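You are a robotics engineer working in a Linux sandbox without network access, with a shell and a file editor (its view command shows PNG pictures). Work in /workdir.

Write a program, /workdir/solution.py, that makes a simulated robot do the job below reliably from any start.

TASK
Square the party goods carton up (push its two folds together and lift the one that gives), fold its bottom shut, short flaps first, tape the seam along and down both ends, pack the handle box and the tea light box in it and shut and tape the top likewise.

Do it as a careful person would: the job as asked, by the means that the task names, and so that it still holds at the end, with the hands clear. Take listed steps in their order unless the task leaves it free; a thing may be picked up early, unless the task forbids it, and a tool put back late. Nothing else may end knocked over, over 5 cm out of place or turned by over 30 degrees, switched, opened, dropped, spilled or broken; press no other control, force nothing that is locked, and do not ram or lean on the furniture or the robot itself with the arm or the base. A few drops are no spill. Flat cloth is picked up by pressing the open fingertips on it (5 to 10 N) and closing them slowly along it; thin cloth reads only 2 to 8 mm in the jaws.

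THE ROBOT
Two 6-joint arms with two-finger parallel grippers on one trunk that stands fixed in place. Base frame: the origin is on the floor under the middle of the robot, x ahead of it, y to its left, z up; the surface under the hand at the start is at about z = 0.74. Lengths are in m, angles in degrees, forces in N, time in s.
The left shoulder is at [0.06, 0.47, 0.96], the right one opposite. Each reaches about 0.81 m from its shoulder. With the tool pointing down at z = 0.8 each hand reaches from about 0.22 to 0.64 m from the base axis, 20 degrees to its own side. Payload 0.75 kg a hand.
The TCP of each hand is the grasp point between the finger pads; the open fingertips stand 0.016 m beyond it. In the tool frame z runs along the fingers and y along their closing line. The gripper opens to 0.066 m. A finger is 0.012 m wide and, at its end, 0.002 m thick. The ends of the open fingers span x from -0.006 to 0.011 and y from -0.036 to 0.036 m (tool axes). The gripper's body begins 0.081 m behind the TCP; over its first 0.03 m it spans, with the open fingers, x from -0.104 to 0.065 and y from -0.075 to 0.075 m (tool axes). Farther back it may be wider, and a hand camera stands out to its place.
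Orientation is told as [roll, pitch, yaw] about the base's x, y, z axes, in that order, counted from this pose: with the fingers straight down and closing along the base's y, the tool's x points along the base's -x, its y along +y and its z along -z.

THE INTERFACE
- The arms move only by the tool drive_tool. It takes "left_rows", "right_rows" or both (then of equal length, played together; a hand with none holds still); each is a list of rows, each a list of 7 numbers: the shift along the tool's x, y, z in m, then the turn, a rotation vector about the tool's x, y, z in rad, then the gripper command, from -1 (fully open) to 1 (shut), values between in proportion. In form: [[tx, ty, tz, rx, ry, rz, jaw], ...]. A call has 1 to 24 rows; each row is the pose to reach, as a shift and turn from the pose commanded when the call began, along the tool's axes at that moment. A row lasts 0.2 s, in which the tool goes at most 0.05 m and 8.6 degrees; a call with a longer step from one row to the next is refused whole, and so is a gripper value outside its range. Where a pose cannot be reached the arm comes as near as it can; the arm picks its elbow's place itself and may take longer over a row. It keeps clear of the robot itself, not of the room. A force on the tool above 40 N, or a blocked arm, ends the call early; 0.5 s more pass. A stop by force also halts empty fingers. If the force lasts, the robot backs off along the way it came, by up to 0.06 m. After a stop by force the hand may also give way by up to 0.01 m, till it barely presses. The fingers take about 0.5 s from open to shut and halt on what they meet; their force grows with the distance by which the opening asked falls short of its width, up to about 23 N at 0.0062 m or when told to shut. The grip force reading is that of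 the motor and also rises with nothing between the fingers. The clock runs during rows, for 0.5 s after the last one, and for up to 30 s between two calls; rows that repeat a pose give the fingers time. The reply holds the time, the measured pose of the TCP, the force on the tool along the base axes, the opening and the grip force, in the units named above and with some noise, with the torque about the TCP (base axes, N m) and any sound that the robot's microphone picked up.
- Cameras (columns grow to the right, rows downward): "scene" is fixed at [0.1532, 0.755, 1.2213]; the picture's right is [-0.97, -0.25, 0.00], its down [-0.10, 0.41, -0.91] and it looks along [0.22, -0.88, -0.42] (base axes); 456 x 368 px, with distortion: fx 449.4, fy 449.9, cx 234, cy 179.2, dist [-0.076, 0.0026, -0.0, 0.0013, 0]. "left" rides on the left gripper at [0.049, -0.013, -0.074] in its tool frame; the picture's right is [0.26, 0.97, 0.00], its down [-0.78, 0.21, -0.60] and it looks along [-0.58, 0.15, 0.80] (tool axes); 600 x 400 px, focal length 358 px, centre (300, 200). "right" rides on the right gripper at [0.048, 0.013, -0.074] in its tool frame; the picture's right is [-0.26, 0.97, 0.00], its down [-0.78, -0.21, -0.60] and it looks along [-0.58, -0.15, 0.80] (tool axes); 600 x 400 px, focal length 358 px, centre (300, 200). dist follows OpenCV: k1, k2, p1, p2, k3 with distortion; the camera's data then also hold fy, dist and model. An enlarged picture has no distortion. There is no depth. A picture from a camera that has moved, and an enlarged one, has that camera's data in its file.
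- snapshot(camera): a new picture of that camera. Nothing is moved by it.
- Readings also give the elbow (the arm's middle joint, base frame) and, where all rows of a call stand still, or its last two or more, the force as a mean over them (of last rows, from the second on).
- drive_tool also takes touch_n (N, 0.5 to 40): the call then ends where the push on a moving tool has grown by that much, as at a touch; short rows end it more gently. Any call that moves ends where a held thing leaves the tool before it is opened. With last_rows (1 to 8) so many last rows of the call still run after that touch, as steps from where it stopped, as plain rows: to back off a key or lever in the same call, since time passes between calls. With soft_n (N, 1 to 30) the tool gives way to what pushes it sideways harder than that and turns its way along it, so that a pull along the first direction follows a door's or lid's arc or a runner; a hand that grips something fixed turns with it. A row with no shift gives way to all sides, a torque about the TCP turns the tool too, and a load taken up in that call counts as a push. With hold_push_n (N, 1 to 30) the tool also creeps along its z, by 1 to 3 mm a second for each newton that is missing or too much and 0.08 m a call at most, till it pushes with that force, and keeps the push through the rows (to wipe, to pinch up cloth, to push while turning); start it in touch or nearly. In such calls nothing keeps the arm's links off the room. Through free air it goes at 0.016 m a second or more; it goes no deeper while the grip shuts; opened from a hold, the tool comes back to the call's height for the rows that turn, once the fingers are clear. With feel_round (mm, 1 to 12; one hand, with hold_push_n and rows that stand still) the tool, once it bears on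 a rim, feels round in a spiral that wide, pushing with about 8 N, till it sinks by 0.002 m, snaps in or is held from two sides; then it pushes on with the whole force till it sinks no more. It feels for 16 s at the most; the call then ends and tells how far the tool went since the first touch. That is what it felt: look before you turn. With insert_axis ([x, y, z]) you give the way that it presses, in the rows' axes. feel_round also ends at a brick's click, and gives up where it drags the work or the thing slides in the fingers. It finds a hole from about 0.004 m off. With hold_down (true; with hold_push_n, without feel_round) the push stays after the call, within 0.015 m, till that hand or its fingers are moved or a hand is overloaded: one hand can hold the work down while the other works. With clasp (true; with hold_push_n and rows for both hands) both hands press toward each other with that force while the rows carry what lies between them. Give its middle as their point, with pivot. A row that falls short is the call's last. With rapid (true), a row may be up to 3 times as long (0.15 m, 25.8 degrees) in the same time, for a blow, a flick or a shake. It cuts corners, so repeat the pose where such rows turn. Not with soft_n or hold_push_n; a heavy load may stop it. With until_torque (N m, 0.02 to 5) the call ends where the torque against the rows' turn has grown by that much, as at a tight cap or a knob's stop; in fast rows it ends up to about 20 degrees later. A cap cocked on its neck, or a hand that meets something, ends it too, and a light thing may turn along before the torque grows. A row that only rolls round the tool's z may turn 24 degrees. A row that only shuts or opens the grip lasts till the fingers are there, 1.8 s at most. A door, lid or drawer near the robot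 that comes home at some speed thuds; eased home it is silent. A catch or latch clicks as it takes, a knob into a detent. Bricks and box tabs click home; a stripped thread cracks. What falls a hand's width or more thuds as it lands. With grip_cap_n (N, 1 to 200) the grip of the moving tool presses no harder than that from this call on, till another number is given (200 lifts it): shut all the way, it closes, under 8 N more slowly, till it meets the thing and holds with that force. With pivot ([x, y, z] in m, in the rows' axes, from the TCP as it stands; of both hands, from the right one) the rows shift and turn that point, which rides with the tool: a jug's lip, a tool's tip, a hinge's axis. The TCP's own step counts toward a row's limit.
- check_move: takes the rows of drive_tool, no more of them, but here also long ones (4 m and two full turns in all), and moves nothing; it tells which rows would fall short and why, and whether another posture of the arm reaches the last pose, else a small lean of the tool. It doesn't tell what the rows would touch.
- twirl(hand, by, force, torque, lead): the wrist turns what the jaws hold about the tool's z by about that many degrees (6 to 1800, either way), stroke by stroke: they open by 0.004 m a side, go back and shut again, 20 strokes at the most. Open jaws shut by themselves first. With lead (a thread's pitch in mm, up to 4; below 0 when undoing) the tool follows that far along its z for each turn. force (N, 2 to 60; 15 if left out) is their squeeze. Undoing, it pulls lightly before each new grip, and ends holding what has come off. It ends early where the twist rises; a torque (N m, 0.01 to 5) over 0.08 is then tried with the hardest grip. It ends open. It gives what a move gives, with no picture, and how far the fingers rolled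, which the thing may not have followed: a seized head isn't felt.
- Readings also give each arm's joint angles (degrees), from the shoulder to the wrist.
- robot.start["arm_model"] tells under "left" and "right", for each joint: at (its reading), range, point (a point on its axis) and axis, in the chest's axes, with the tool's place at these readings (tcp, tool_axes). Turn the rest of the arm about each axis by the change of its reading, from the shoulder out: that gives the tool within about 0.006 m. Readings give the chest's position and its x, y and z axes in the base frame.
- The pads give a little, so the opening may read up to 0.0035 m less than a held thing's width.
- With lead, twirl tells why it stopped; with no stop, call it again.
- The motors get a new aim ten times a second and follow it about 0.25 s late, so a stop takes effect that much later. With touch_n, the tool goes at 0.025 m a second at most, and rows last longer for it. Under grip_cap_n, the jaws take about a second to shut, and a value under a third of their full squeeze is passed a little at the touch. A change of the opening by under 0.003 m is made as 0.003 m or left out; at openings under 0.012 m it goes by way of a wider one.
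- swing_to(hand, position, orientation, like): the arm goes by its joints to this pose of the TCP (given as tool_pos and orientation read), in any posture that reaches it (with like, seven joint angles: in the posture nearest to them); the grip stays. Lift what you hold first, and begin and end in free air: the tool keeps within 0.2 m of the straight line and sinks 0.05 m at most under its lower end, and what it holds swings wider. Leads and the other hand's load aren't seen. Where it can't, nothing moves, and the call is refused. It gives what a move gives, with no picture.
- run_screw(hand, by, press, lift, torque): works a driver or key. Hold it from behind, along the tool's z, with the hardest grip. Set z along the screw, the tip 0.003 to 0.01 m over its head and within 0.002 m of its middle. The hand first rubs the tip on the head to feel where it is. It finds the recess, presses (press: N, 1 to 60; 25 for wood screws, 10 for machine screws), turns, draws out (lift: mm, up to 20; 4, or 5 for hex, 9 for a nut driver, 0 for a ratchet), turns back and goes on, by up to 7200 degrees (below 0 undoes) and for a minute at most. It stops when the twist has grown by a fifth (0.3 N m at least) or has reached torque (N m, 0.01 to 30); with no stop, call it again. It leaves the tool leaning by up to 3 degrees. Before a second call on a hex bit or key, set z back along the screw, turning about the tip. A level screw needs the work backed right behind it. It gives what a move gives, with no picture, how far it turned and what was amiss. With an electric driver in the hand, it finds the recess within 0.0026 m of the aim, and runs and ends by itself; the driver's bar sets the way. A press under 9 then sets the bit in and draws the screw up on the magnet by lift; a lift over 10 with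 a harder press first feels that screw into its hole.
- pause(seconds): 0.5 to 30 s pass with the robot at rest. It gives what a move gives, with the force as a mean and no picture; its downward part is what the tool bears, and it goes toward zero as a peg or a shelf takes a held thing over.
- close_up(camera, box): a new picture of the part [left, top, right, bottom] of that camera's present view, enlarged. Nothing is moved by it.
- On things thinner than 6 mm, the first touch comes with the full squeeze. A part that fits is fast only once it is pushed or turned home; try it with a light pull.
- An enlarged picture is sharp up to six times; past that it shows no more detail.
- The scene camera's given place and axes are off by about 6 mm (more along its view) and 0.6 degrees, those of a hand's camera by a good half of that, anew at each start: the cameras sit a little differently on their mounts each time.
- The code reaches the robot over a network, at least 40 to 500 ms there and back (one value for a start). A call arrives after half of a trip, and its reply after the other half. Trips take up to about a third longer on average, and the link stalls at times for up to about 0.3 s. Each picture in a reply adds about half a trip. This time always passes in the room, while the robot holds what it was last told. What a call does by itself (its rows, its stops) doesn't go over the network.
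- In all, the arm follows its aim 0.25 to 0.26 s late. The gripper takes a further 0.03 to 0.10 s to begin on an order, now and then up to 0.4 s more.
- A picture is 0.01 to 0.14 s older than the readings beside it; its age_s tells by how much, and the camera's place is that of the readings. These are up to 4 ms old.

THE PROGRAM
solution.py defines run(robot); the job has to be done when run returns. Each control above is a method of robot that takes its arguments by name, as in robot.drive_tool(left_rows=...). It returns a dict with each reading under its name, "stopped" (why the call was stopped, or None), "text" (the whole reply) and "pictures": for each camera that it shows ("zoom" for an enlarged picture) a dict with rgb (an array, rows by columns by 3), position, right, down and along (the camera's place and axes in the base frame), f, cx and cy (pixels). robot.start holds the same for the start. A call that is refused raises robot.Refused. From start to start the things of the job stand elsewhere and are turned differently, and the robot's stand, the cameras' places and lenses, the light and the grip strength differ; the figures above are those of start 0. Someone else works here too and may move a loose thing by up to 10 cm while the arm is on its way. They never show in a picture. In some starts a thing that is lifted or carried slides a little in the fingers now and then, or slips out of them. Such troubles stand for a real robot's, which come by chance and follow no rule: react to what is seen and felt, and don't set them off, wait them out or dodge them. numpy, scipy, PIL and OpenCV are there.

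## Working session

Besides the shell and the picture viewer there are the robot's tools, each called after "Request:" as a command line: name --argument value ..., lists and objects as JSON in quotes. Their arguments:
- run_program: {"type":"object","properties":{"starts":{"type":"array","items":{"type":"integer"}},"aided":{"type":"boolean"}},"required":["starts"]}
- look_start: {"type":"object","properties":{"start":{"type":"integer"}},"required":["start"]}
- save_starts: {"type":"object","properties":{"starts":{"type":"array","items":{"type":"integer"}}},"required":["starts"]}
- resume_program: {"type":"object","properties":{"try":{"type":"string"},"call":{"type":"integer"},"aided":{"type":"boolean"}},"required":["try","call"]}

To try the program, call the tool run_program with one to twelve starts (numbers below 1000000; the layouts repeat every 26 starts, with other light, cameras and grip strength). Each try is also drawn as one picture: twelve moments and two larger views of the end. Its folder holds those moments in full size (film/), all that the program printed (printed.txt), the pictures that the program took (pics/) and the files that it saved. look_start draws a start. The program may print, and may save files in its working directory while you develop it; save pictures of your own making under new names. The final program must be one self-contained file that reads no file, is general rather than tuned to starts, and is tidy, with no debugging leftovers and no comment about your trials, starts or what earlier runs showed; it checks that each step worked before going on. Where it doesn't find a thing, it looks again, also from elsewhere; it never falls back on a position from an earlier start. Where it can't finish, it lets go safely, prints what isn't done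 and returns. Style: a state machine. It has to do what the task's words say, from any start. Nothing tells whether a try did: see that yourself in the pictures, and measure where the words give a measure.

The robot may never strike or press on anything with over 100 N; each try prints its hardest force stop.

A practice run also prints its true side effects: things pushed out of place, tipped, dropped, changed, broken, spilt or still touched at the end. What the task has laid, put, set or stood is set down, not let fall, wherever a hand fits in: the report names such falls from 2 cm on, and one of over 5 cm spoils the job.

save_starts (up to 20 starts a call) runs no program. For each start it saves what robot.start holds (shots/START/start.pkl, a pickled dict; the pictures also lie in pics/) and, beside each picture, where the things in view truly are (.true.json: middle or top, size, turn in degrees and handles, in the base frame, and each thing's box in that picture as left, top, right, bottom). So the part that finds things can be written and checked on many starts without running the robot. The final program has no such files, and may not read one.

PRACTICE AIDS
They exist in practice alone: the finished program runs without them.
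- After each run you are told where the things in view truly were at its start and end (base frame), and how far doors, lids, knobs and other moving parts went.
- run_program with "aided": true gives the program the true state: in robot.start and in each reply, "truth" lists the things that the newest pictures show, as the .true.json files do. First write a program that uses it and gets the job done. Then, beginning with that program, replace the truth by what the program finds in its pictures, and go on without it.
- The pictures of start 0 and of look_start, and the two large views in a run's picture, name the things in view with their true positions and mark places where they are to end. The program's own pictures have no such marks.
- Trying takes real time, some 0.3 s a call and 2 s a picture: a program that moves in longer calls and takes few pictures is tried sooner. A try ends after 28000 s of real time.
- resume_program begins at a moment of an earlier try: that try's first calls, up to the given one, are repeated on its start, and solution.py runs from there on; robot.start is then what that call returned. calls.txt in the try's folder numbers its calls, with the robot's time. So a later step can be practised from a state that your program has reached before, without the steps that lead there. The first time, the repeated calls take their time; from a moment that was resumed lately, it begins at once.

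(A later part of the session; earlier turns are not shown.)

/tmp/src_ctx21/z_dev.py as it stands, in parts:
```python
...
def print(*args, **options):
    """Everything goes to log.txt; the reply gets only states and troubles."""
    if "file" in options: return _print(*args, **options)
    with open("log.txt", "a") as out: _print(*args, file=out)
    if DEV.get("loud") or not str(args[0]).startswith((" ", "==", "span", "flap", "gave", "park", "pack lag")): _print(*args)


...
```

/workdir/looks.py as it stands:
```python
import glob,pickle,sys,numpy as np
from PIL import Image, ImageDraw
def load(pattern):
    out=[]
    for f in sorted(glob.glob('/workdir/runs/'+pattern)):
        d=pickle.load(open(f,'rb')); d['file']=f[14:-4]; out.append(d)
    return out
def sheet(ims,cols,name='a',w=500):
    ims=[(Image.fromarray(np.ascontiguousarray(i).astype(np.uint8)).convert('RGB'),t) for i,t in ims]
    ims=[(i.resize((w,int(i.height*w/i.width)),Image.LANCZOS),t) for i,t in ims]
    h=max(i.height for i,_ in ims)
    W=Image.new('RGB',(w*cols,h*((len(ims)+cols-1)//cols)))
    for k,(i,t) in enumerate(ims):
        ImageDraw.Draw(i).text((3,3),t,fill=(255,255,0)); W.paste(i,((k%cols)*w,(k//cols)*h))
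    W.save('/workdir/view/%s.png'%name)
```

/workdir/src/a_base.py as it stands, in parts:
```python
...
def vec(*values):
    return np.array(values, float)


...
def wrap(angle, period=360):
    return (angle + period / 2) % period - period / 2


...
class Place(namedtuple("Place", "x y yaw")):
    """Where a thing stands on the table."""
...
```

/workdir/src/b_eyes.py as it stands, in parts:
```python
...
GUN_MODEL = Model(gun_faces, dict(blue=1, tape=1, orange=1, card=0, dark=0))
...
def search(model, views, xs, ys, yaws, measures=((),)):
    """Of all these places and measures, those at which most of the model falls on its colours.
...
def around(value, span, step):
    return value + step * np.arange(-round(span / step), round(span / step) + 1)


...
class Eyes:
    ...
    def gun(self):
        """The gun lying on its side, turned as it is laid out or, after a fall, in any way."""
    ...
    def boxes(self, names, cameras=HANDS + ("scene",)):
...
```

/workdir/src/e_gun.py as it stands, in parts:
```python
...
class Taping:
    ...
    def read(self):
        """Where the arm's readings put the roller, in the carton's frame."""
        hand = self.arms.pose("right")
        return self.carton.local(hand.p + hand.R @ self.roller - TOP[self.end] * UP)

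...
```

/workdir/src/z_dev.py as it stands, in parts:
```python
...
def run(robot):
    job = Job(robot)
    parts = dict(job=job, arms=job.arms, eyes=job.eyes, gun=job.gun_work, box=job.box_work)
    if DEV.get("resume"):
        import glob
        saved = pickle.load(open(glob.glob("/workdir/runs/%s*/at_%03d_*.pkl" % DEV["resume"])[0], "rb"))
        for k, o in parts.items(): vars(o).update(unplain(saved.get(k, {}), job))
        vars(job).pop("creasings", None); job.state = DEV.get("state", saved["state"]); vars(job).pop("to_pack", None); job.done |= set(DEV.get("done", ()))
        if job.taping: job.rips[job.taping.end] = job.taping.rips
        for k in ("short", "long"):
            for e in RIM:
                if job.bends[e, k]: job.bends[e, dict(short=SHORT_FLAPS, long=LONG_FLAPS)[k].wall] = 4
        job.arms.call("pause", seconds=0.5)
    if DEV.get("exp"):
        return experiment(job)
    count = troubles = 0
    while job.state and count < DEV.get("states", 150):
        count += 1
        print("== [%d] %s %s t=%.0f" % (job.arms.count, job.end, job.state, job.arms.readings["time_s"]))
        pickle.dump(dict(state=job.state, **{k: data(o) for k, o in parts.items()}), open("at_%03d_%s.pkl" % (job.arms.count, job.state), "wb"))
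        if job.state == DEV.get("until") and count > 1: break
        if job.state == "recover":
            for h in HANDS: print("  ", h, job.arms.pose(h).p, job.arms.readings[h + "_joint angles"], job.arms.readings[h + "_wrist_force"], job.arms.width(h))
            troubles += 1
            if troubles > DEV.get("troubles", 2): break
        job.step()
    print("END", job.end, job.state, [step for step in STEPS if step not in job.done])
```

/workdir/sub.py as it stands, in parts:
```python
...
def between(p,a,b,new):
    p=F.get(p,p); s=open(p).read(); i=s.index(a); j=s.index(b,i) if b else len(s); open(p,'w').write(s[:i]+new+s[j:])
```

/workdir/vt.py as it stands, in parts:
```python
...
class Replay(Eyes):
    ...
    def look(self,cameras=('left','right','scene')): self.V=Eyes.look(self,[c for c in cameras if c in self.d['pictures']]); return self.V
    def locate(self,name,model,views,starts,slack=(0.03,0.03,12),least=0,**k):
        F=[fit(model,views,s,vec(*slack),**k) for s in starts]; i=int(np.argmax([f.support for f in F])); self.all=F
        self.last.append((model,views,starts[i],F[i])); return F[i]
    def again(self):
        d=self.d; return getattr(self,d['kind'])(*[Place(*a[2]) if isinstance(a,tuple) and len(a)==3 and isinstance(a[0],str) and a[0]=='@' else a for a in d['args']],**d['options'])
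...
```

```bash
cd /workdir && sed -n 260,440p src/b_eyes.py; sed -n 503,526p src/b_eyes.py; cat vt.py | head -n 60; cat /tmp/p.py
```

```text
    steps = np.linspace(-reach, reach, 41)
    profiles = sample(evidence, pixels[keep, None] + (steps[:, None] + correction[6]) * normals[:, None])
    sums = (np.cumsum(profiles, axis=1) - profiles / 2) * (steps[1] - steps[0])
    near_best = sums >= sums.max(axis=1, keepdims=True) - 0.35
    inner, outer = steps[near_best.argmax(axis=1)], steps[40 - near_best[:, ::-1].argmax(axis=1)]
    sharp = (outer - inner < 3.5) & (inner > -reach) & (outer < reach)
    return keep, normals, np.where(sharp, (inner + outer) / 2, np.clip(0, inner, outer)), sharp


def fit(model, views, start, slack, reaches=(24, 24, 16, 12, 8, 8, 6, 6, 6)):
    """Moves the model, and the cameras within their slack, till its outline lies on that in the views."""
    maps = [view.evidence(model.colours) for view in views]
    faces = placed(model, start)
    edges = edge_spots(faces, np.ptp(faces[:, 0], axis=0).max() / 35)
    count = len(start)
    slacks = np.concatenate([slack] + [view.slack for view in views])
    expected = np.concatenate([start, np.zeros(7 * len(views))])
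    state = np.concatenate([start] + [aim(view, faces, image) for view, image in zip(views, maps)])
    for reach in reaches:
        faces = placed(model, state[:count])
        nudged = [placed(model, state[:count] + 0.01 * nudge) for nudge in np.diag(slack)]
        normal, pull, agreeing, telling = np.eye(len(state)), (expected - state) / slacks, [], []
        for number, (view, image) in enumerate(zip(views, maps)):
            own = slice(count + 7 * number, count + 7 * number + 7)
            scale = max(1, 0.3 / np.linalg.norm(faces[:, 0].mean(axis=0) - view.position))
            keep, normals, offsets, sharp = find_outline(view, image, faces, edges, state[own], reach * scale)
            normals, offsets = normals / scale, offsets / scale
            index, shares = edges[0][keep], edges[1][keep]
            points = spots(faces, index, shares)
            tried = ([view.project(spots(other, index, shares), state[own]) for other in nudged]
                     + [view.project(points, state[own] + 0.01 * nudge) for nudge in np.diag(view.slack)])
            slopes = ((np.array(tried) - view.project(points, state[own])) * normals).sum(axis=2).T / 0.01
            slopes[:, -1] = view.slack[-1]
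            rows = np.zeros((len(keep), len(state)))
            rows[:, :count], rows[:, own] = slopes[:, :count], slopes[:, count:]
            used = sharp | (offsets != 0)
            trust = np.clip(1 - (offsets / (0.8 * reach)) ** 2, 0, 1) ** 2
            weights = used * trust * 12 / reach / (10 + used.sum() / 15)
            normal += rows.T @ (weights[:, None] * rows)
            pull += rows.T @ (weights * offsets)
            agreeing.append(np.sum(sharp & (np.abs(offsets) < 2.5)))
            telling.append(np.sum(sharp | (np.abs(offsets) >= 2.5)))
        state = state + slacks * np.linalg.solve(normal, pull)
    spread = slack * np.sqrt(np.diag(np.linalg.inv(normal))[:count])
    return Fit(state[:count], spread, sum(agreeing) / (sum(telling) + 5), agreeing, state[count:].reshape(-1, 7))


def around(value, span, step):
    return value + step * np.arange(-round(span / step), round(span / step) + 1)


ALONGS, ACROSSES = around(0, 0.12, 0.001), around(0, 0.075, 0.0005)
CELL_AREA = 0.001 * 0.0005


def from_above(view, image, carton, z):
    """The part of the image that shows the carton's top, in rows along the seam and columns across it."""
    grid = np.stack(np.meshgrid(ALONGS, ACROSSES, [z], indexing="ij"), axis=-1)[:, :, 0]
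    return sample(image, view.project(carton.point() + grid @ rot_z(carton.yaw).T))


def darkness(view, carton, z, size):
    """How much darker the carton's top is in marks of up to this size than around them."""
    level = np.log(from_above(view, view.rgb[..., 0].astype(np.float32), carton, z) + 4)
    return (ndimage.grey_closing(level, size) - level) * from_above(view, view.clear, carton, z)


def on_seam(view, carton, z):
    """The view with its camera moved so that the seam, bare or taped, lies where it should, as far as it shows."""
    tape = from_above(view, view.shares["tape"], carton, z)
    band = 3 * ndimage.uniform_filter1d(tape, 96, axis=1) - 2 * ndimage.uniform_filter1d(tape, 144, axis=1)
    marks = np.minimum(darkness(view, carton, z, (1, 15)), 0.5) + 0.2 * band

    def strength(line):
        columns = (line[0] + sind(line[1]) * ALONGS - ACROSSES[0]) / 0.0005
        unlikely = (line[0] / 0.015) ** 2 + (line[1] / 5) ** 2
        return sample(marks, np.stack([columns, np.arange(len(ALONGS))], axis=-1)).mean() - 0.03 * unlikely

    shift, turn = max(itertools.product(around(0, 0.02, 0.0005), around(0, 6, 0.3)), key=strength)
    print("      seam %.0f %.1f %.2f" % (shift * 1e3, turn, strength((shift, turn))))  # DEV
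    return view.carried(Place(*carton.point(0, shift)[:2], carton.yaw + turn), carton)


def sunk_edge(views, found, end, flap):
    """How sharply all the views show a short flap's free edge at or below the rim, against the carton's dark inside."""
    levels = [np.log(view.rgb.astype(np.float32) + 8).transpose(2, 0, 1) for view in views]

    def steps(angle):
        faces = standing_faces(end, found.values[3], angle, angle, 0, 0)
        hinge, length, width = moved(faces, vec(*found.values[:2], 0), rot_z(found.values[2]))[4 * flap - 7]
        for view, channels, correction in zip(views, levels, found.corrections):
            pixels = view.project(hinge + width + np.linspace(0.2, 0.8, 12)[:, None] * length, correction)
            across = 3 * unit((pixels[-1] - pixels[0])[::-1] * (1, -1))
            yield np.linalg.norm([np.median(sample(level, pixels + across) - sample(level, pixels - across))
                                  for level in channels])

    return max(min(steps(angle)) for angle in range(81, 121, 2))


Standing = namedtuple("Standing", "place skew short_flaps long_flaps")

# How far the short and the long flaps are folded in at the stages of shutting one end.
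UPRIGHT, BROKEN, CREASED, AJAR, SPRUNG, CLOSED = (0, 0), (32, 0), (95, 0), (92, 25), (90, 50), (90, 90)


class Eyes:
    """Finds the things in fresh pictures."""

    def __init__(self, arms):
        self.arms = arms
        self.mounts = {hand: [] for hand in HANDS}
        self.astride = None

    def look(self, cameras=HANDS + ("scene",)):
        views = []
        for camera in cameras:
            picture = self.arms.call("snapshot", camera=camera)["pictures"][camera]
            views.append(self.hand_view(camera, picture) if camera in HANDS else View(picture))
        return views

    def hand_view(self, hand, picture):
        """The open fingers in the first pictures show how far the camera sits off its given place."""
        pose, mounts = self.arms.pose(hand), self.mounts[hand]
        view = View(picture, pose.p)
        if len(mounts) < 5 and self.arms.width(hand) > 0.065:
            fingers = Model(lambda: moved(finger_faces(0.03), pose.p, pose.R), dict(dark=1))
            found = fit(fingers, [view.pinned(None, 0.004)], np.zeros(3), vec(1e-6, 1e-6, 1e-4))
            if found.support > 0.5:
                mounts.append(found.corrections[0, 3:6] @ pose.R)
        if mounts:
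            view.position = view.position + pose.R @ np.median(mounts, axis=0)
        for corner, one, other in moved(finger_faces(0.05), pose.p, pose.R):
            outline = view.project(corner + np.array([0 * one, one, one + other, other])).astype(np.int32)
            cv2.fillConvexPoly(view.clear, outline, 0)
        view.clear = cv2.erode(view.clear, np.ones((17, 17)))
        return view

    @staticmethod
    def locate(name, model, views, starts, slack=(0.03, 0.03, 12), least=0.5, **options):
        """The best fit from these starts, if it is a good one."""
        found = max((fit(model, views, start, vec(*slack), **options) for start in starts), key=lambda one: one.support)
        if found.support < least or sum(found.edges) < 25 or found.spread[:2].max() > 0.015:
            raise Unseen(f"the {name} is not seen")
        return found

    def gun(self):
        """The gun lying on its side, turned as it is laid out or, after a fall, in any way."""
        views = self.look(("right", "scene"))

        def among(ys, yaws):
            start = search(GUN_MODEL, views, around(0.5, 0.26, 0.015), ys, yaws)
            x, y, yaw = self.locate("tape gun", GUN_MODEL, views, [start]).values
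            return Place(x, y, wrap(yaw - 135) + 135)

        try:
            return among(around(-0.6, 0.26, 0.015), around(12, 60, 10))
        except Unseen:
            return among(around(-0.52, 0.26, 0.015), range(0, 360, 10))

    def gun_below(self, prior):
        views = self.look(("right",))
        start = search(GUN_MODEL, views, around(prior.x, 0.09, 0.006), around(prior.y, 0.06, 0.006), [prior.yaw])
        return Place(*self.locate("tape gun", GUN_MODEL, views, [start, vec(*prior)]).values)

    def boxes(self, names, cameras=HANDS + ("scene",)):
        views, places = self.look(cameras), {}
        for name in names:
            model = box_model(name)
            start = search(model._replace(colours=dict(model.colours, dark=0)), views,
                           around(0.46, 0.28, 0.015), around(0.16, 0.32, 0.015), range(-90, 90, 15))
            places[name] = Place(*self.locate(name, model, views, [start], least=0.42).values)
        return places

    def box_below(self, name, prior):
        model, views = box_model(name), self.look(("left",))
        start = search(model, views, around(prior.x, 0.04, 0.005), around(prior.y, 0.04, 0.005),
                       around(prior.yaw, 12, 6))
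        return Place(*self.locate(name, model, views, [start, vec(*prior)]).values)

    def packed(self, name, carton):
        """Whether the left hand, from above, sees the box's colour in the carton."""
        return gap[np.ix_(np.abs(ALONGS) < 0.06, np.abs(ACROSSES) < 0.06)].sum() * CELL_AREA < 0.0006

    def roller(self, carton, end, guess):
        """The held gun's roller, as the left hand sees it from astride the seam."""
        view = self.shut(carton, end)
        self.astride = view.position, view.axes
        hand = self.arms.pose("right")
        lid = cuboid((-HALF_LENGTH - 0.004, -HALF_WIDTH, TABLE), (HALF_LENGTH, HALF_WIDTH, TOP[end]))[-1:]
        view = view.without(moved(lid, carton.point(), rot_z(carton.yaw)))

        def held(swing, slide, nod):
            axes = hand.R @ rot_y(swing - 90) @ rot_z(nod) @ rot_x(180)
            return hand.p[2] * UP - axes @ (GUN_GRIP - vec(slide, 0, 0)), axes

        model = Model(lambda *own: moved(tape_faces(), *held(*own)), dict(tape=1, orange=1, card=-0.5, dark=0))
        swing = math.degrees(math.atan2(guess[0], guess[2]))
        start = search(model, [view], around(hand.p[0], 0.004, 0.004), around(hand.p[1], 0.004, 0.004), [0],
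                       itertools.product(around(swing, 30, 2), around(0.005, 0.036, 0.009), [0]))
        values = self.locate("roller", model, [view], [vec(*hand.p[:2], *start[2:])],
                             (0.004, 0.004, 1e-4, 10, 0.015, 3), reaches=(16, 12, 12, 8, 8, 6, 6)).values
        origin, axes = held(*values[3:])
        return vec(*values[:2], 0) + origin + axes @ GUN_ROLLER

    def roller_ahead(self, carton, end, along):
import sys,time; sys.path.insert(0,'/workdir')
from looks import *
exec(open('/workdir/src/a_base.py').read()+open('/workdir/src/b_eyes.py').read())
np.set_printoptions(precision=3,suppress=True,linewidth=200)
def views_of(d,cams=('left','right','scene')):
    return [View(d['pictures'][c], vec(*d['hands'][c][0]) if c!='scene' else None) for c in cams if c in d['pictures']]
PAL=dict(mat=(0,160,0),card=(200,160,110),tape=(255,200,0),orange=(255,80,0),purple=(170,0,255),blue=(0,90,255),light=(255,255,255),dark=(40,40,40))
def classes(v): return sum(s[...,None]*np.array(PAL[k]) for k,s in v.shares.items())
def overlay(v,model,values,corr,crop=True):
    faces=placed(model,values); edges=edge_spots(faces,np.ptp(faces[:, 0], axis=0).max()/60)
    keep,n,off,sharp=find_outline(v,v.evidence(model.colours),faces,edges,corr,6)
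    px=v.project(spots(faces,edges[0][keep],edges[1][keep]),corr)
    im=cv2.resize(np.clip((v.rgb/255)**0.7*255,0,255).astype(np.uint8),None,fx=3,fy=3,interpolation=cv2.INTER_CUBIC)
    for p,o,s in zip(px,off,sharp):
        cv2.circle(im,tuple(int(x) for x in p*3+1.5),2,(0,255,255) if s and abs(o)<2.5 else (255,0,0) if abs(o)>=2.5 else (255,255,255),-1)
    if crop and len(px):
        c=(px.min(0)+px.max(0))/2*3; h=max(np.ptp(px,axis=0).max()*3*0.6,90)
        im=cv2.getRectSubPix(im,(int(2*h),int(1.6*h)),tuple(float(x) for x in c))
    return im
def true_standing(d,near):
    t=d['truth']
    if 'carton' not in d['fresh'] or 'carton back wall' not in d['fresh']: return None
    c=(vec(*t['carton']['centre'])+vec(*t['carton back wall']['centre']))/2
    return vec(c[0],c[1],near+wrap(t['carton']['yaw']-near,180))
class Replay(Eyes):
    def __init__(self,d):
        class A:
            def pose(s,h): return Pose(*d['hands'][h])
            def width(s,h): return d['hands'][h][2]
            def call(s,tool,camera): return dict(pictures=d['pictures'])
        Eyes.__init__(self,A()); self.d=d; self.last=[]
        if 'mounts' in d: self.mounts=copy.deepcopy(d['mounts'])
        self.astride=d.get('astride')
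    def look(self,cameras=('left','right','scene')): self.V=Eyes.look(self,[c for c in cameras if c in self.d['pictures']]); return self.V
    def locate(self,name,model,views,starts,slack=(0.03,0.03,12),least=0,**k):
        F=[fit(model,views,s,vec(*slack),**k) for s in starts]; i=int(np.argmax([f.support for f in F])); self.all=F
        self.last.append((model,views,starts[i],F[i])); return F[i]
    def again(self):
        d=self.d; return getattr(self,d['kind'])(*[Place(*a[2]) if isinstance(a,tuple) and len(a)==3 and isinstance(a[0],str) and a[0]=='@' else a for a in d['args']],**d['options'])
    def info(self,i=-1):
        m,V,s,f=self.last[i]
        return 'sup %.2f %s spr %s rot %s sw %s ds %s'%(f.support,[int(x) for x in f.edges],(f.spread[:3]*(1e3,1e3,1)).round(1),np.degrees(np.linalg.norm(f.corrections[:,:3],axis=1)).round(1),f.corrections[:,6].round(1),((f.values-s)[:3]*(1e3,1e3,1)).round(0))
    def pics(self,i=-1):
        m,V,s,f=self.last[i]; return [(overlay(v,m,f.values,c),self.d['file']) for v,c in zip(V,f.corrections)]
def err(p,t,period=360): return '%5.1f %5.1f %5.1f'%((p[0]-t[0])*1e3,(p[1]-t[1])*1e3,wrap(p[2]-t[2],period))
def true_gun(d):
    if 'blue tape gun' not in d['truth']: return (0,0,0)
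    g=d['truth']['blue tape gun']; return (*Place(*g["handles"][0][:2], g["yaw"]).point(0.13, 0.0265)[:2], g["yaw"])
def true_of(d,n,add=0): t=d['truth'][n]; return (*t['centre'][:2],t['yaw']+add)
def true_roller(d):
    g = d['truth']["blue tape gun"]; hand = Pose(*d['hands']['right'])
    h = vec(*g["handles"][0]); dd = unit(vec(*g["centre"]) - h)
    y = -unit(hand.R[:, 1] - dd * (hand.R[:, 1] @ dd)); a = math.degrees(math.atan2(0.017, 0.0935))
    return h + 0.235 * (dd * cosd(a) - y * sind(a)) - 0.0335 * (y * cosd(a) + dd * sind(a))
import sys; sys.path.insert(0,'/workdir')
exec(open('/workdir/vt.py').read())
import io,contextlib
ims=[]
for a in sys.argv[1:]:
    run,call=a.split('@')
    for d in load('%s*/look_%03d_*.pkl'%(run,int(call))):
        r=Replay(d)
        try:
            with contextlib.redirect_stdout(io.StringIO()): out=r.again()
        except Exception as e: out=repr(e)
        print(d['file'],[r.info(i) for i in range(len(r.last))],out)
        for i,(m,V,s,f) in enumerate(r.last):
            if i==len(r.last)-1 or i==0:
                ims+=[(overlay(v,m,f.values,c,crop=False),d['file']) for v,c in list(zip(V,f.corrections))[:1 if len(r.last)>1 else 3]]
sheet(ims,3,w=600)
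```

```bash
cd /workdir && ls runs/145_start147/look_*gun* | tr '\n' ' ' | sed 's/runs.145_start147.//g'; python3 - <<'E'
from looks import *
ims=[]
for pat in ['145_start147/look_33*gun*','145_start147/look_34*gun*','145_start130/look_50*gun*','145_start130/look_51*gun*','145_start133/look_24*gun*','145_start133/look_25*gun*']:
    for d in load(pat)[:1]:
        for c,p in d['pictures'].items(): ims.append((p['rgb'],d['file']+' '+c))
print(len(ims))
sheet(ims[:12],4,w=450)
E
```

```text
look_003_gun.pkl look_232_gun.pkl look_235_gun_below.pkl look_336_gun.pkl look_342_gun.pkl look_347_gun_below.pkl look_358_gun.pkl look_362_gun_below.pkl look_373_gun.pkl look_594_gun.pkl look_600_gun_below.pkl look_610_gun.pkl look_614_gun_below.pkl look_624_gun.pkl look_629_gun_below.pkl look_639_gun.pkl look_644_gun.pkl look_649_gun_below.pkl look_659_gun.pkl look_664_gun_below.pkl look_674_gun.pkl look_681_gun_below.pkl 9
```

View /workdir/view/a.png

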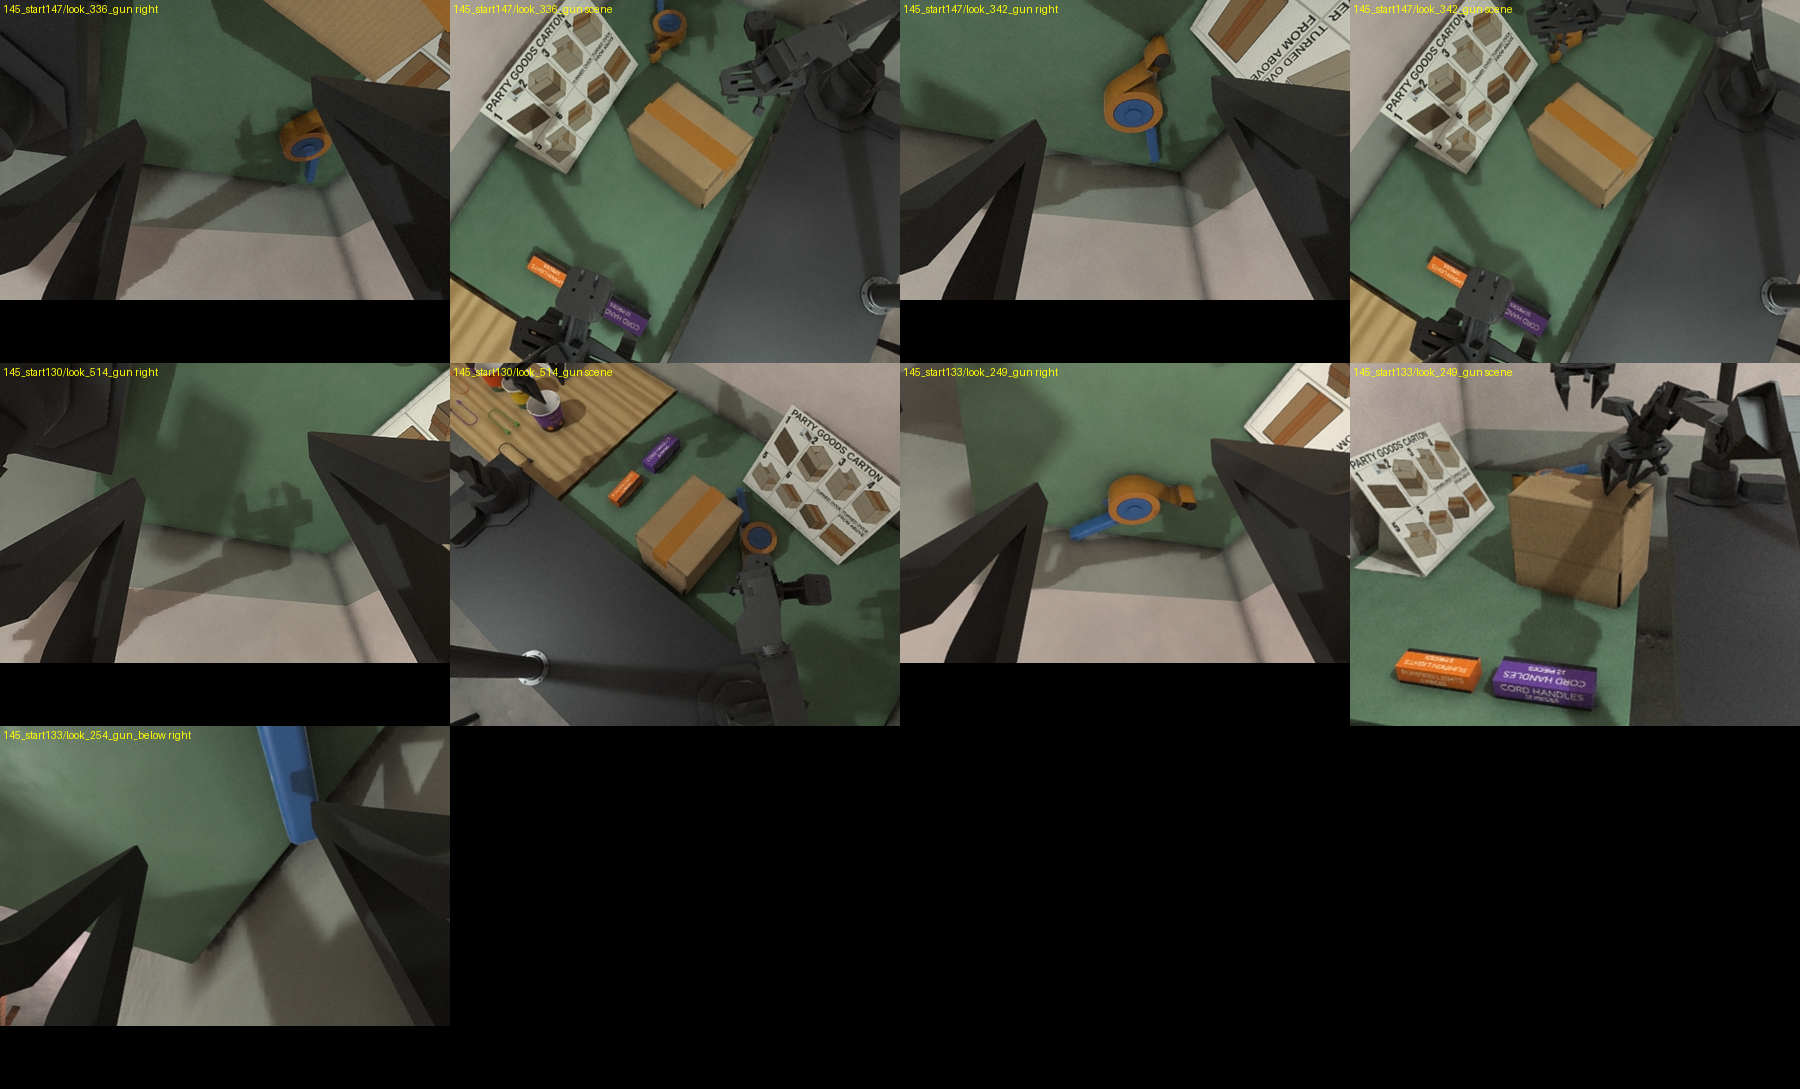

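```bash
cd /workdir && rm -rf /tmp/src_ctx22 && cp -r src /tmp/src_ctx22 && cat sub.py && python3 - <<'E'
from sub import *
between('b','    def gun(self):','    def boxes(self','''    def gun(self):
        """The gun lying on its side, turned as it is laid out or, after a fall, in any way."""
        views = self.look(("right", "scene"))
        starts = [search(GUN_MODEL, views, around(0.5, 0.27, 0.015), around(-0.5, 0.36, 0.015), around(yaw, 48, 12))
                  for yaw in (15, 135, 255)]
        x, y, yaw = self.locate("tape gun", GUN_MODEL, views, starts).values
        return Place(x, y, wrap(yaw))

    def gun_below(self, prior):
        views = self.look(("right",))
        start = search(GUN_MODEL, views, around(prior.x, 0.09, 0.006), around(prior.y, 0.06, 0.006), [prior.yaw])
        return Place(*self.locate("tape gun", GUN_MODEL, views, [start, vec(*prior)]).values)

''')
E
cat > /tmp/g.py <<'E'
import sys; sys.path.insert(0,'/workdir')
exec(open('/workdir/vt.py').read())
import io,contextlib,re,os
for d in [d for a in sys.argv[1:] for d in load(a)]:
    r=Replay(d); t=time.time()
    try: out=r.again(); out='(%.0f %.0f %.0f)'%(out[0]*1e3,out[1]*1e3,out[2])
    except Exception as e: out=repr(e)
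    log=[l.strip() for l in open('/workdir/runs/'+d['file'].split('/')[0]+'/log.txt') if l.strip().startswith('[%d] gun'%d['call'])]
    print(d['file'][:26],out,' '.join('%.2f/%d/%.0f'%(f.support,sum(f.edges),f.values[2]) for f in r.all),'%.1fs'%(time.time()-t),'|',log[0][:60] if log else '')
E
(python3 /tmp/g.py '145_start13[0-5]/look_*_gun.pkl' > /tmp/g1.txt &  python3 /tmp/g.py '145_start14[07]/look_*_gun.pkl' '140_start*/look_*_gun.pkl' > /tmp/g2.txt; wait); cat /tmp/g1.txt /tmp/g2.txt
```

```text
import os; os.chdir('/workdir')
F=dict(a='src/a_base.py',b='src/b_eyes.py',c='src/c_hands.py',d='src/d_boxes.py',e='src/e_gun.py',f='src/f_job.py',z='src/z_dev.py')
def sub(p,old,new):
    p=F.get(p,p); s=open(p).read(); assert s.count(old)>=1,(p,old); open(p,'w').write(s.replace(old,new))
def between(p,a,b,new):
    p=F.get(p,p); s=open(p).read(); i=s.index(a); j=s.index(b,i) if b else len(s); open(p,'w').write(s[:i]+new+s[j:])
145_start130/look_003_gun (390 -621 12) 0.78/370/12 0.54/220/149 0.44/222/279 3.1s | [3] gun (391 -621 11.7) sup 0.78
145_start130/look_222_gun (391 -628 12) 0.85/421/12 0.58/240/149 0.47/185/251 2.4s | [222] gun (391 -629 12.1) sup 0.85
145_start130/look_246_gun (377 -644 20) 0.72/349/20 0.56/208/158 0.38/203/292 2.6s | [246] gun (377 -644 20.3) sup 0.72
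145_start130/look_356_gun (368 -644 21) 0.73/362/21 0.56/216/159 0.36/210/302 2.9s | [356] gun (368 -644 20.5) sup 0.73
145_start130/look_407_gun (368 -644 21) 0.74/365/21 0.55/212/159 0.36/214/291 2.3s | [407] gun (368 -644 20.6) sup 0.73
145_start130/look_514_gun (470 -250 -135) 0.81/89/18 0.38/69/171 0.85/172/225 2.3s | [514] gun (470 -253 225.4) sup 0.00 0.84
145_start132/look_003_gun (609 -579 27) 0.80/413/27 0.50/148/170 0.53/133/270 2.8s | [3] gun (609 -579 26.8) sup 0.79
145_start132/look_232_gun (607 -580 27) 0.74/385/27 0.42/161/166 0.40/158/293 2.4s | [232] gun (606 -580 27.2) sup 0.74
145_start132/look_279_gun (604 -574 28) 0.75/372/28 0.41/148/166 0.46/149/285 2.4s | [279] gun (603 -574 27.8) sup 0.75
145_start133/look_003_gun (565 -636 29) 0.69/275/29 0.25/111/182 0.40/79/265 2.6s | [3] gun (565 -638 28.6) sup 0.69
145_start133/look_225_gun (607 -616 31) 0.68/246/31 0.28/98/106 0.51/151/274 2.2s | [225] gun (607 -618 30.5) sup 0.68
145_start133/look_249_gun (540 -703 45) 0.71/131/45 0.66/114/41 0.05/10/219 2.5s | [249] gun (539 -705 44.9) sup 0.72
145_start133/look_271_gun (555 -704 48) 0.72/151/48 0.59/123/189 0.14/40/212 2.5s | [271] gun (554 -703 48.2) sup 0.72
145_start133/look_294_gun (557 -703 49) 0.76/173/49 0.62/123/188 0.17/56/199 2.9s | [294] gun (556 -703 48.7) sup 0.76
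145_start133/look_319_gun (555 -702 48) 0.74/159/48 0.54/123/190 0.12/32/214 2.9s | [319] gun (538 -706 46.2) sup 0.73
145_start133/look_340_gun (555 -705 48) 0.72/147/48 0.38/77/77 0.11/29/218 3.1s | [340] gun (555 -704 48.2) sup 0.73
145_start133/look_411_gun (605 -675 56) 0.71/207/56 0.39/78/106 0.58/140/200 3.5s | [411] gun (605 -673 56.3) sup 0.72
145_start133/look_417_gun (604 -676 55) 0.62/186/55 0.45/108/92 0.33/98/220 3.2s | [417] gun (609 -673 57.6) sup 0.64
145_start133/look_423_gun (598 -675 50) 0.53/149/50 0.47/116/92 0.33/97/220 2.3s | [423] gun (608 -671 55.4) sup 0.61
145_start133/look_429_gun (604 -677 55) 0.62/185/55 0.41/99/92 0.33/96/220 2.5s | [429] gun (610 -674 58.2) sup 0.69
145_start133/look_458_gun (558 -688 49) 0.67/146/49 0.37/75/80 0.19/56/212 2.4s | [458] gun (558 -688 48.5) sup 0.67
145_start133/look_474_gun (559 -693 50) 0.68/171/50 0.32/65/95 0.55/157/196 2.7s | [474] gun (563 -693 49.0) sup 0.65
145_start133/look_489_gun (559 -693 50) 0.66/174/50 0.32/70/80 0.60/169/196 2.2s | [489] gun (577 -683 52.9) sup 0.63
145_start134/look_003_gun (604 -558 18) 0.70/314/18 0.43/135/176 0.46/163/205 2.4s | [3] gun (605 -557 17.7) sup 0.69
145_start134/look_368_gun (559 -574 15) 0.67/162/15 0.46/92/162 0.20/49/216 3.0s | [368] gun (556 -576 15.7) sup 0.68
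145_start134/look_419_gun (563 -576 13) 0.67/173/13 0.46/88/159 0.33/81/224 2.4s | [419] gun (562 -576 12.1) sup 0.67
145_start134/look_460_gun (561 -570 19) 0.72/179/19 0.45/86/158 0.27/65/219 2.3s | [460] gun (561 -570 18.9) sup 0.72
145_start134/look_578_gun (570 -565 18) 0.64/167/18 0.41/92/159 0.33/84/222 2.5s | [578] gun (573 -563 18.0) sup 0.64
145_start134/look_815_gun (598 -556 22) 0.66/175/22 0.45/127/159 0.30/65/278 3.7s | [815] gun (598 -556 21.9) sup 0.65
145_start134/look_935_gun (582 -560 23) 0.73/235/23 0.44/142/156 0.26/62/279 2.3s | [935] gun (582 -562 22.6) sup 0.72
145_start135/look_003_gun (434 -670 9) 0.64/260/9 0.34/130/148 0.33/76/265 2.6s | [3] gun (434 -670 9.1) sup 0.63
145_start135/look_235_gun (441 -675 8) 0.86/217/8 0.51/109/154 0.41/120/299 2.8s | [235] gun (440 -677 7.1) sup 0.86
145_start135/look_344_gun (434 -669 6) 0.82/211/6 0.58/127/149 0.34/121/288 2.9s | [344] gun (436 -670 6.3) sup 0.82
145_start135/look_543_gun (425 -680 10) 0.87/252/10 0.55/159/140 0.44/118/281 3.4s | [543] gun (422 -682 13.2) sup 0.84
145_start135/look_614_gun (432 -677 5) 0.71/314/5 0.47/194/144 0.35/137/283 3.2s | [614] gun (434 -677 5.6) sup 0.72
145_start135/look_641_gun (433 -676 6) 0.79/256/6 0.46/144/120 0.44/168/304 2.5s | [641] gun (434 -675 7.6) sup 0.78
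145_start135/look_751_gun (439 -671 6) 0.72/329/6 0.46/194/145 0.42/143/271 2.4s | [751] gun (438 -673 5.7) sup 0.71
145_start140/look_003_gun (484 -638 13) 0.69/275/13 0.46/142/147 0.39/102/279 2.6s | [3] gun (486 -639 13.0) sup 0.68
145_start140/look_207_gun (485 -636 10) 0.75/287/10 0.42/122/114 0.17/63/217 2.3s | [207] gun (486 -637 9.8) sup 0.75
145_start140/look_311_gun (474 -419 -66) 0.54/99/-32 0.55/107/140 0.68/105/294 2.4s | [311] gun (461 -422 140.8) sup 0.50 0.53
145_start140/look_331_gun (478 -641 8) 0.76/287/8 0.41/108/115 0.35/95/287 2.5s | [331] gun (478 -641 7.9) sup 0.75
145_start140/look_545_gun (478 -637 12) 0.73/321/12 0.54/145/150 0.31/118/283 2.7s | [545] gun (478 -638 11.6) sup 0.73
145_start140/look_656_gun (479 -640 11) 0.71/318/11 0.51/173/141 0.35/155/293 2.6s | [656] gun (479 -641 11.0) sup 0.71
145_start147/look_003_gun (438 -486 9) 0.76/397/9 0.51/218/147 0.48/193/278 2.5s | [3] gun (439 -486 9.3) sup 0.76
145_start147/look_232_gun (444 -489 9) 0.72/323/9 0.54/249/147 0.47/221/290 2.3s | [232] gun (445 -488 8.6) sup 0.71
145_start147/look_336_gun (634 -504 122) 0.16/22/-6 0.90/379/122 0.70/234/259 2.3s | [336] gun (637 -504 78.8) sup 0.58
145_start147/look_342_gun (505 -214 -19) 0.17/20/-19 0.03/4/162 0.00/0/304 2.2s | [342] gun (639 -494 65.8) sup 0.55
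145_start147/look_358_gun (504 -215 -19) 0.17/20/-19 0.05/6/162 0.00/0/305 2.1s | [358] gun (644 -488 66.9) sup 0.53
145_start147/look_373_gun (505 -214 -19) 0.17/20/-19 0.05/6/162 0.00/0/300 2.4s | [373] gun (643 -490 73.0) sup 0.51
145_start147/look_594_gun (645 -504 123) 0.56/129/63 0.93/333/123 0.67/165/258 2.3s | [594] gun (642 -493 64.8) sup 0.53
145_start147/look_610_gun (644 -503 122) 0.50/122/57 0.92/328/122 0.68/170/256 3.2s | [610] gun (644 -489 64.7) sup 0.54
145_start147/look_624_gun (647 -502 123) 0.52/119/60 0.93/329/123 0.69/164/256 2.8s | [624] gun (645 -488 65.8) sup 0.55
145_start147/look_639_gun (647 -502 123) 0.57/126/64 0.93/328/123 0.67/161/257 2.2s | [639] gun (643 -489 70.9) sup 0.52
145_start147/look_644_gun (647 -503 123) 0.57/133/64 0.91/326/123 0.67/163/258 4.2s | [644] gun (644 -492 65.8) sup 0.55
145_start147/look_659_gun (646 -503 123) 0.50/114/56 0.94/326/123 0.66/158/257 3.1s | [659] gun (642 -492 65.4) sup 0.53
145_start147/look_674_gun (643 -503 122) 0.56/127/64 0.93/329/122 0.67/160/256 2.6s | [674] gun (643 -488 67.4) sup 0.52
140_start0/look_003_gun (400 -614 13) 0.64/236/13 0.37/135/150 0.28/85/253 2.5s | [3] gun (400 -615 12.9) sup 0.63
140_start0/look_025_gun (360 -579 35) 0.53/137/35 0.34/120/107 0.35/155/278 2.5s | [25] gun (360 -580 34.5) sup 0.52
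140_start0/look_028_gun (367 -643 110) 0.33/93/65 0.50/135/110 0.22/83/265 2.4s | [28] gun UNSEEN sup 0.36
140_start0/look_031_gun (358 -618 43) 0.43/147/43 0.41/101/81 0.30/96/269 2.6s | [31] gun UNSEEN sup 0.32
140_start1/look_003_gun (552 -605 27) 0.62/292/27 0.44/177/167 0.41/172/297 2.4s | [3] gun (552 -604 27.2) sup 0.63
140_start1/look_023_gun (601 -530 154) 0.29/93/-1 0.35/121/154 0.25/92/292 3.5s | [23] gun UNSEEN sup 0.17
140_start1/look_026_gun (580 -509 150) 0.13/29/-20 0.44/123/150 0.36/75/280 3.4s | [26] gun UNSEEN sup 0.20
140_start1/look_029_gun (611 -517 -66) 0.20/97/-24 0.25/132/131 0.26/88/294 2.6s | [29] gun UNSEEN sup 0.24
140_start2/look_003_gun (600 -596 27) 0.88/344/27 0.62/151/163 0.55/115/269 2.3s | [3] gun (599 -596 27.3) sup 0.89
140_start2/look_024_gun (494 -307 50) 0.00/0/50 0.00/0/120 0.00/0/239 2.7s | [24] gun UNSEEN sup 0.00
140_start2/look_027_gun (533 -345 29) 0.00/0/29 0.00/0/143 0.00/0/300 2.7s | [27] gun UNSEEN sup 0.00
140_start2/look_030_gun (222 -441 -100) 0.76/41/23 0.75/33/96 0.89/39/260 2.4s | [30] gun UNSEEN sup 0.00
140_start4/look_003_gun (601 -564 18) 0.72/311/18 0.47/133/164 0.53/141/200 2.3s | [3] gun (602 -561 17.8) sup 0.72
140_start4/look_026_gun (313 -578 -30) 0.84/222/-30 0.64/188/107 0.33/100/318 2.3s | [26] gun (313 -579 -30.0) sup 0.84
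140_start4/look_029_gun (352 -580 -22) 0.61/191/-22 0.33/95/77 0.37/109/325 2.2s | [29] gun (349 -579 -18.2) sup 0.63
140_start4/look_032_gun (356 -575 -26) 0.66/236/-26 0.61/189/108 0.66/188/302 2.3s | [32] gun (342 -582 -28.5)err(-39 9 -4.5) sup 0.65
140_start5/look_003_gun (443 -672 12) 0.68/300/12 0.44/151/145 0.47/126/274 3.2s | [3] gun (443 -672 11.4) sup 0.68
140_start5/look_022_gun (509 -502 67) 0.86/230/67 0.41/90/78 0.45/104/203 2.5s | [22] gun (498 -498 68.1) sup 0.83
140_start5/look_025_gun (511 -491 64) 0.87/252/64 0.29/60/87 0.42/69/289 3.6s | [25] gun (504 -482 64.9) sup 0.87
140_start5/look_028_gun (506 -513 66) 0.75/249/64 0.81/233/66 0.37/93/203 2.5s | [28] gun (507 -509 65.1)err(-16 15 5.1) sup 0.79
140_start6/look_003_gun (522 -475 -2) 0.90/244/-2 0.87/142/154 0.44/165/311 2.5s | [3] gun (521 -475 -1.4)err(-6 -8 -1.4) sup 0.90
140_start6/look_022_gun (669 -464 -2) 0.41/91/-2 0.25/75/153 0.41/83/196 2.5s | [22] gun UNSEEN sup 0.25
140_start6/look_025_gun (636 -496 -11) 0.48/110/-11 0.16/25/131 0.29/57/310 3.4s | [25] gun UNSEEN sup 0.48
140_start6/look_028_gun (647 -450 2) 0.37/108/2 0.26/96/154 0.00/0/256 4.3s | [28] gun UNSEEN sup 0.37
140_start7/look_003_gun (474 -529 -3) 0.87/293/-3 0.56/112/97 0.28/114/287 3.7s | [3] gun (475 -529 -3.2)err(-1 5 -0.2) sup 0.87
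140_start7/look_023_gun (450 -560 67) 0.52/91/67 0.47/77/70 0.36/56/268 2.4s | [23] gun (450 -558 67.0) sup 0.57
140_start7/look_026_gun (437 -549 74) 0.44/128/67 0.49/110/74 0.45/105/268 2.3s | [26] gun UNSEEN sup 0.46
140_start7/look_029_gun (443 -549 68) 0.57/199/67 0.57/167/68 0.29/66/239 2.3s | [29] gun (443 -548 67.4)err(33 10 -22.6) sup 0.56
140_start8/look_003_gun (460 -677 8) 0.70/274/8 0.59/176/104 0.45/140/253 2.4s | [3] gun (460 -676 8.1) sup 0.69
```

```bash
cd /workdir && python3 - <<'E'
from looks import *
ims=[]
for pat in ['140_start0/look_028*','140_start1/look_026*','140_start6/look_025*','140_start7/look_029*','145_start140/look_311*']:
    for d in load(pat)[:1]:
        for c,p in d['pictures'].items(): ims.append((p['rgb'],d['file']+' '+c))
for d in load('140_start*/look_*gun.pkl'):
    if 'blue tape gun' in d['fresh'] and d['call']>5: print(d['file'],{k:v for k,v in d['truth']['blue tape gun'].items() if k not in('box','name')})
sheet(ims[:12],4,w=480)
E
grep -h "" runs/140_start0/printed.txt | tail -n 5 | cut -c1-300
```

```text
140_start0/look_031_gun {'centre': [0.342, -0.6, 0.789], 'size': [0.307, 0.125, 0.058], 'yaw': 62.0, 'tilt': 90, 'foot_top_z': [0.676, 0.903], 'handles': [[0.298, -0.683, 0.772]]}
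140_start4/look_032_gun {'centre': [0.343, -0.584, 0.769], 'size': [0.307, 0.125, 0.058], 'yaw': -24.0, 'tilt': 0, 'foot_top_z': [0.74, 0.798], 'handles': [[0.251, -0.562, 0.769]]}
140_start5/look_028_gun {'centre': [0.512, -0.56, 0.772], 'size': [0.307, 0.125, 0.058], 'yaw': 60.0, 'tilt': 4, 'foot_top_z': [0.737, 0.806], 'handles': [[0.481, -0.65, 0.769]]}
140_start7/look_029_gun {'centre': [0.437, -0.595, 0.789], 'size': [0.307, 0.125, 0.058], 'yaw': 90.0, 'tilt': 90, 'foot_top_z': [0.674, 0.903], 'handles': [[0.437, -0.688, 0.771]]}
s 0.36 [0.342, -0.6, 0.789] [[0.298, -0.683, 0.772]] 62.0 90
```

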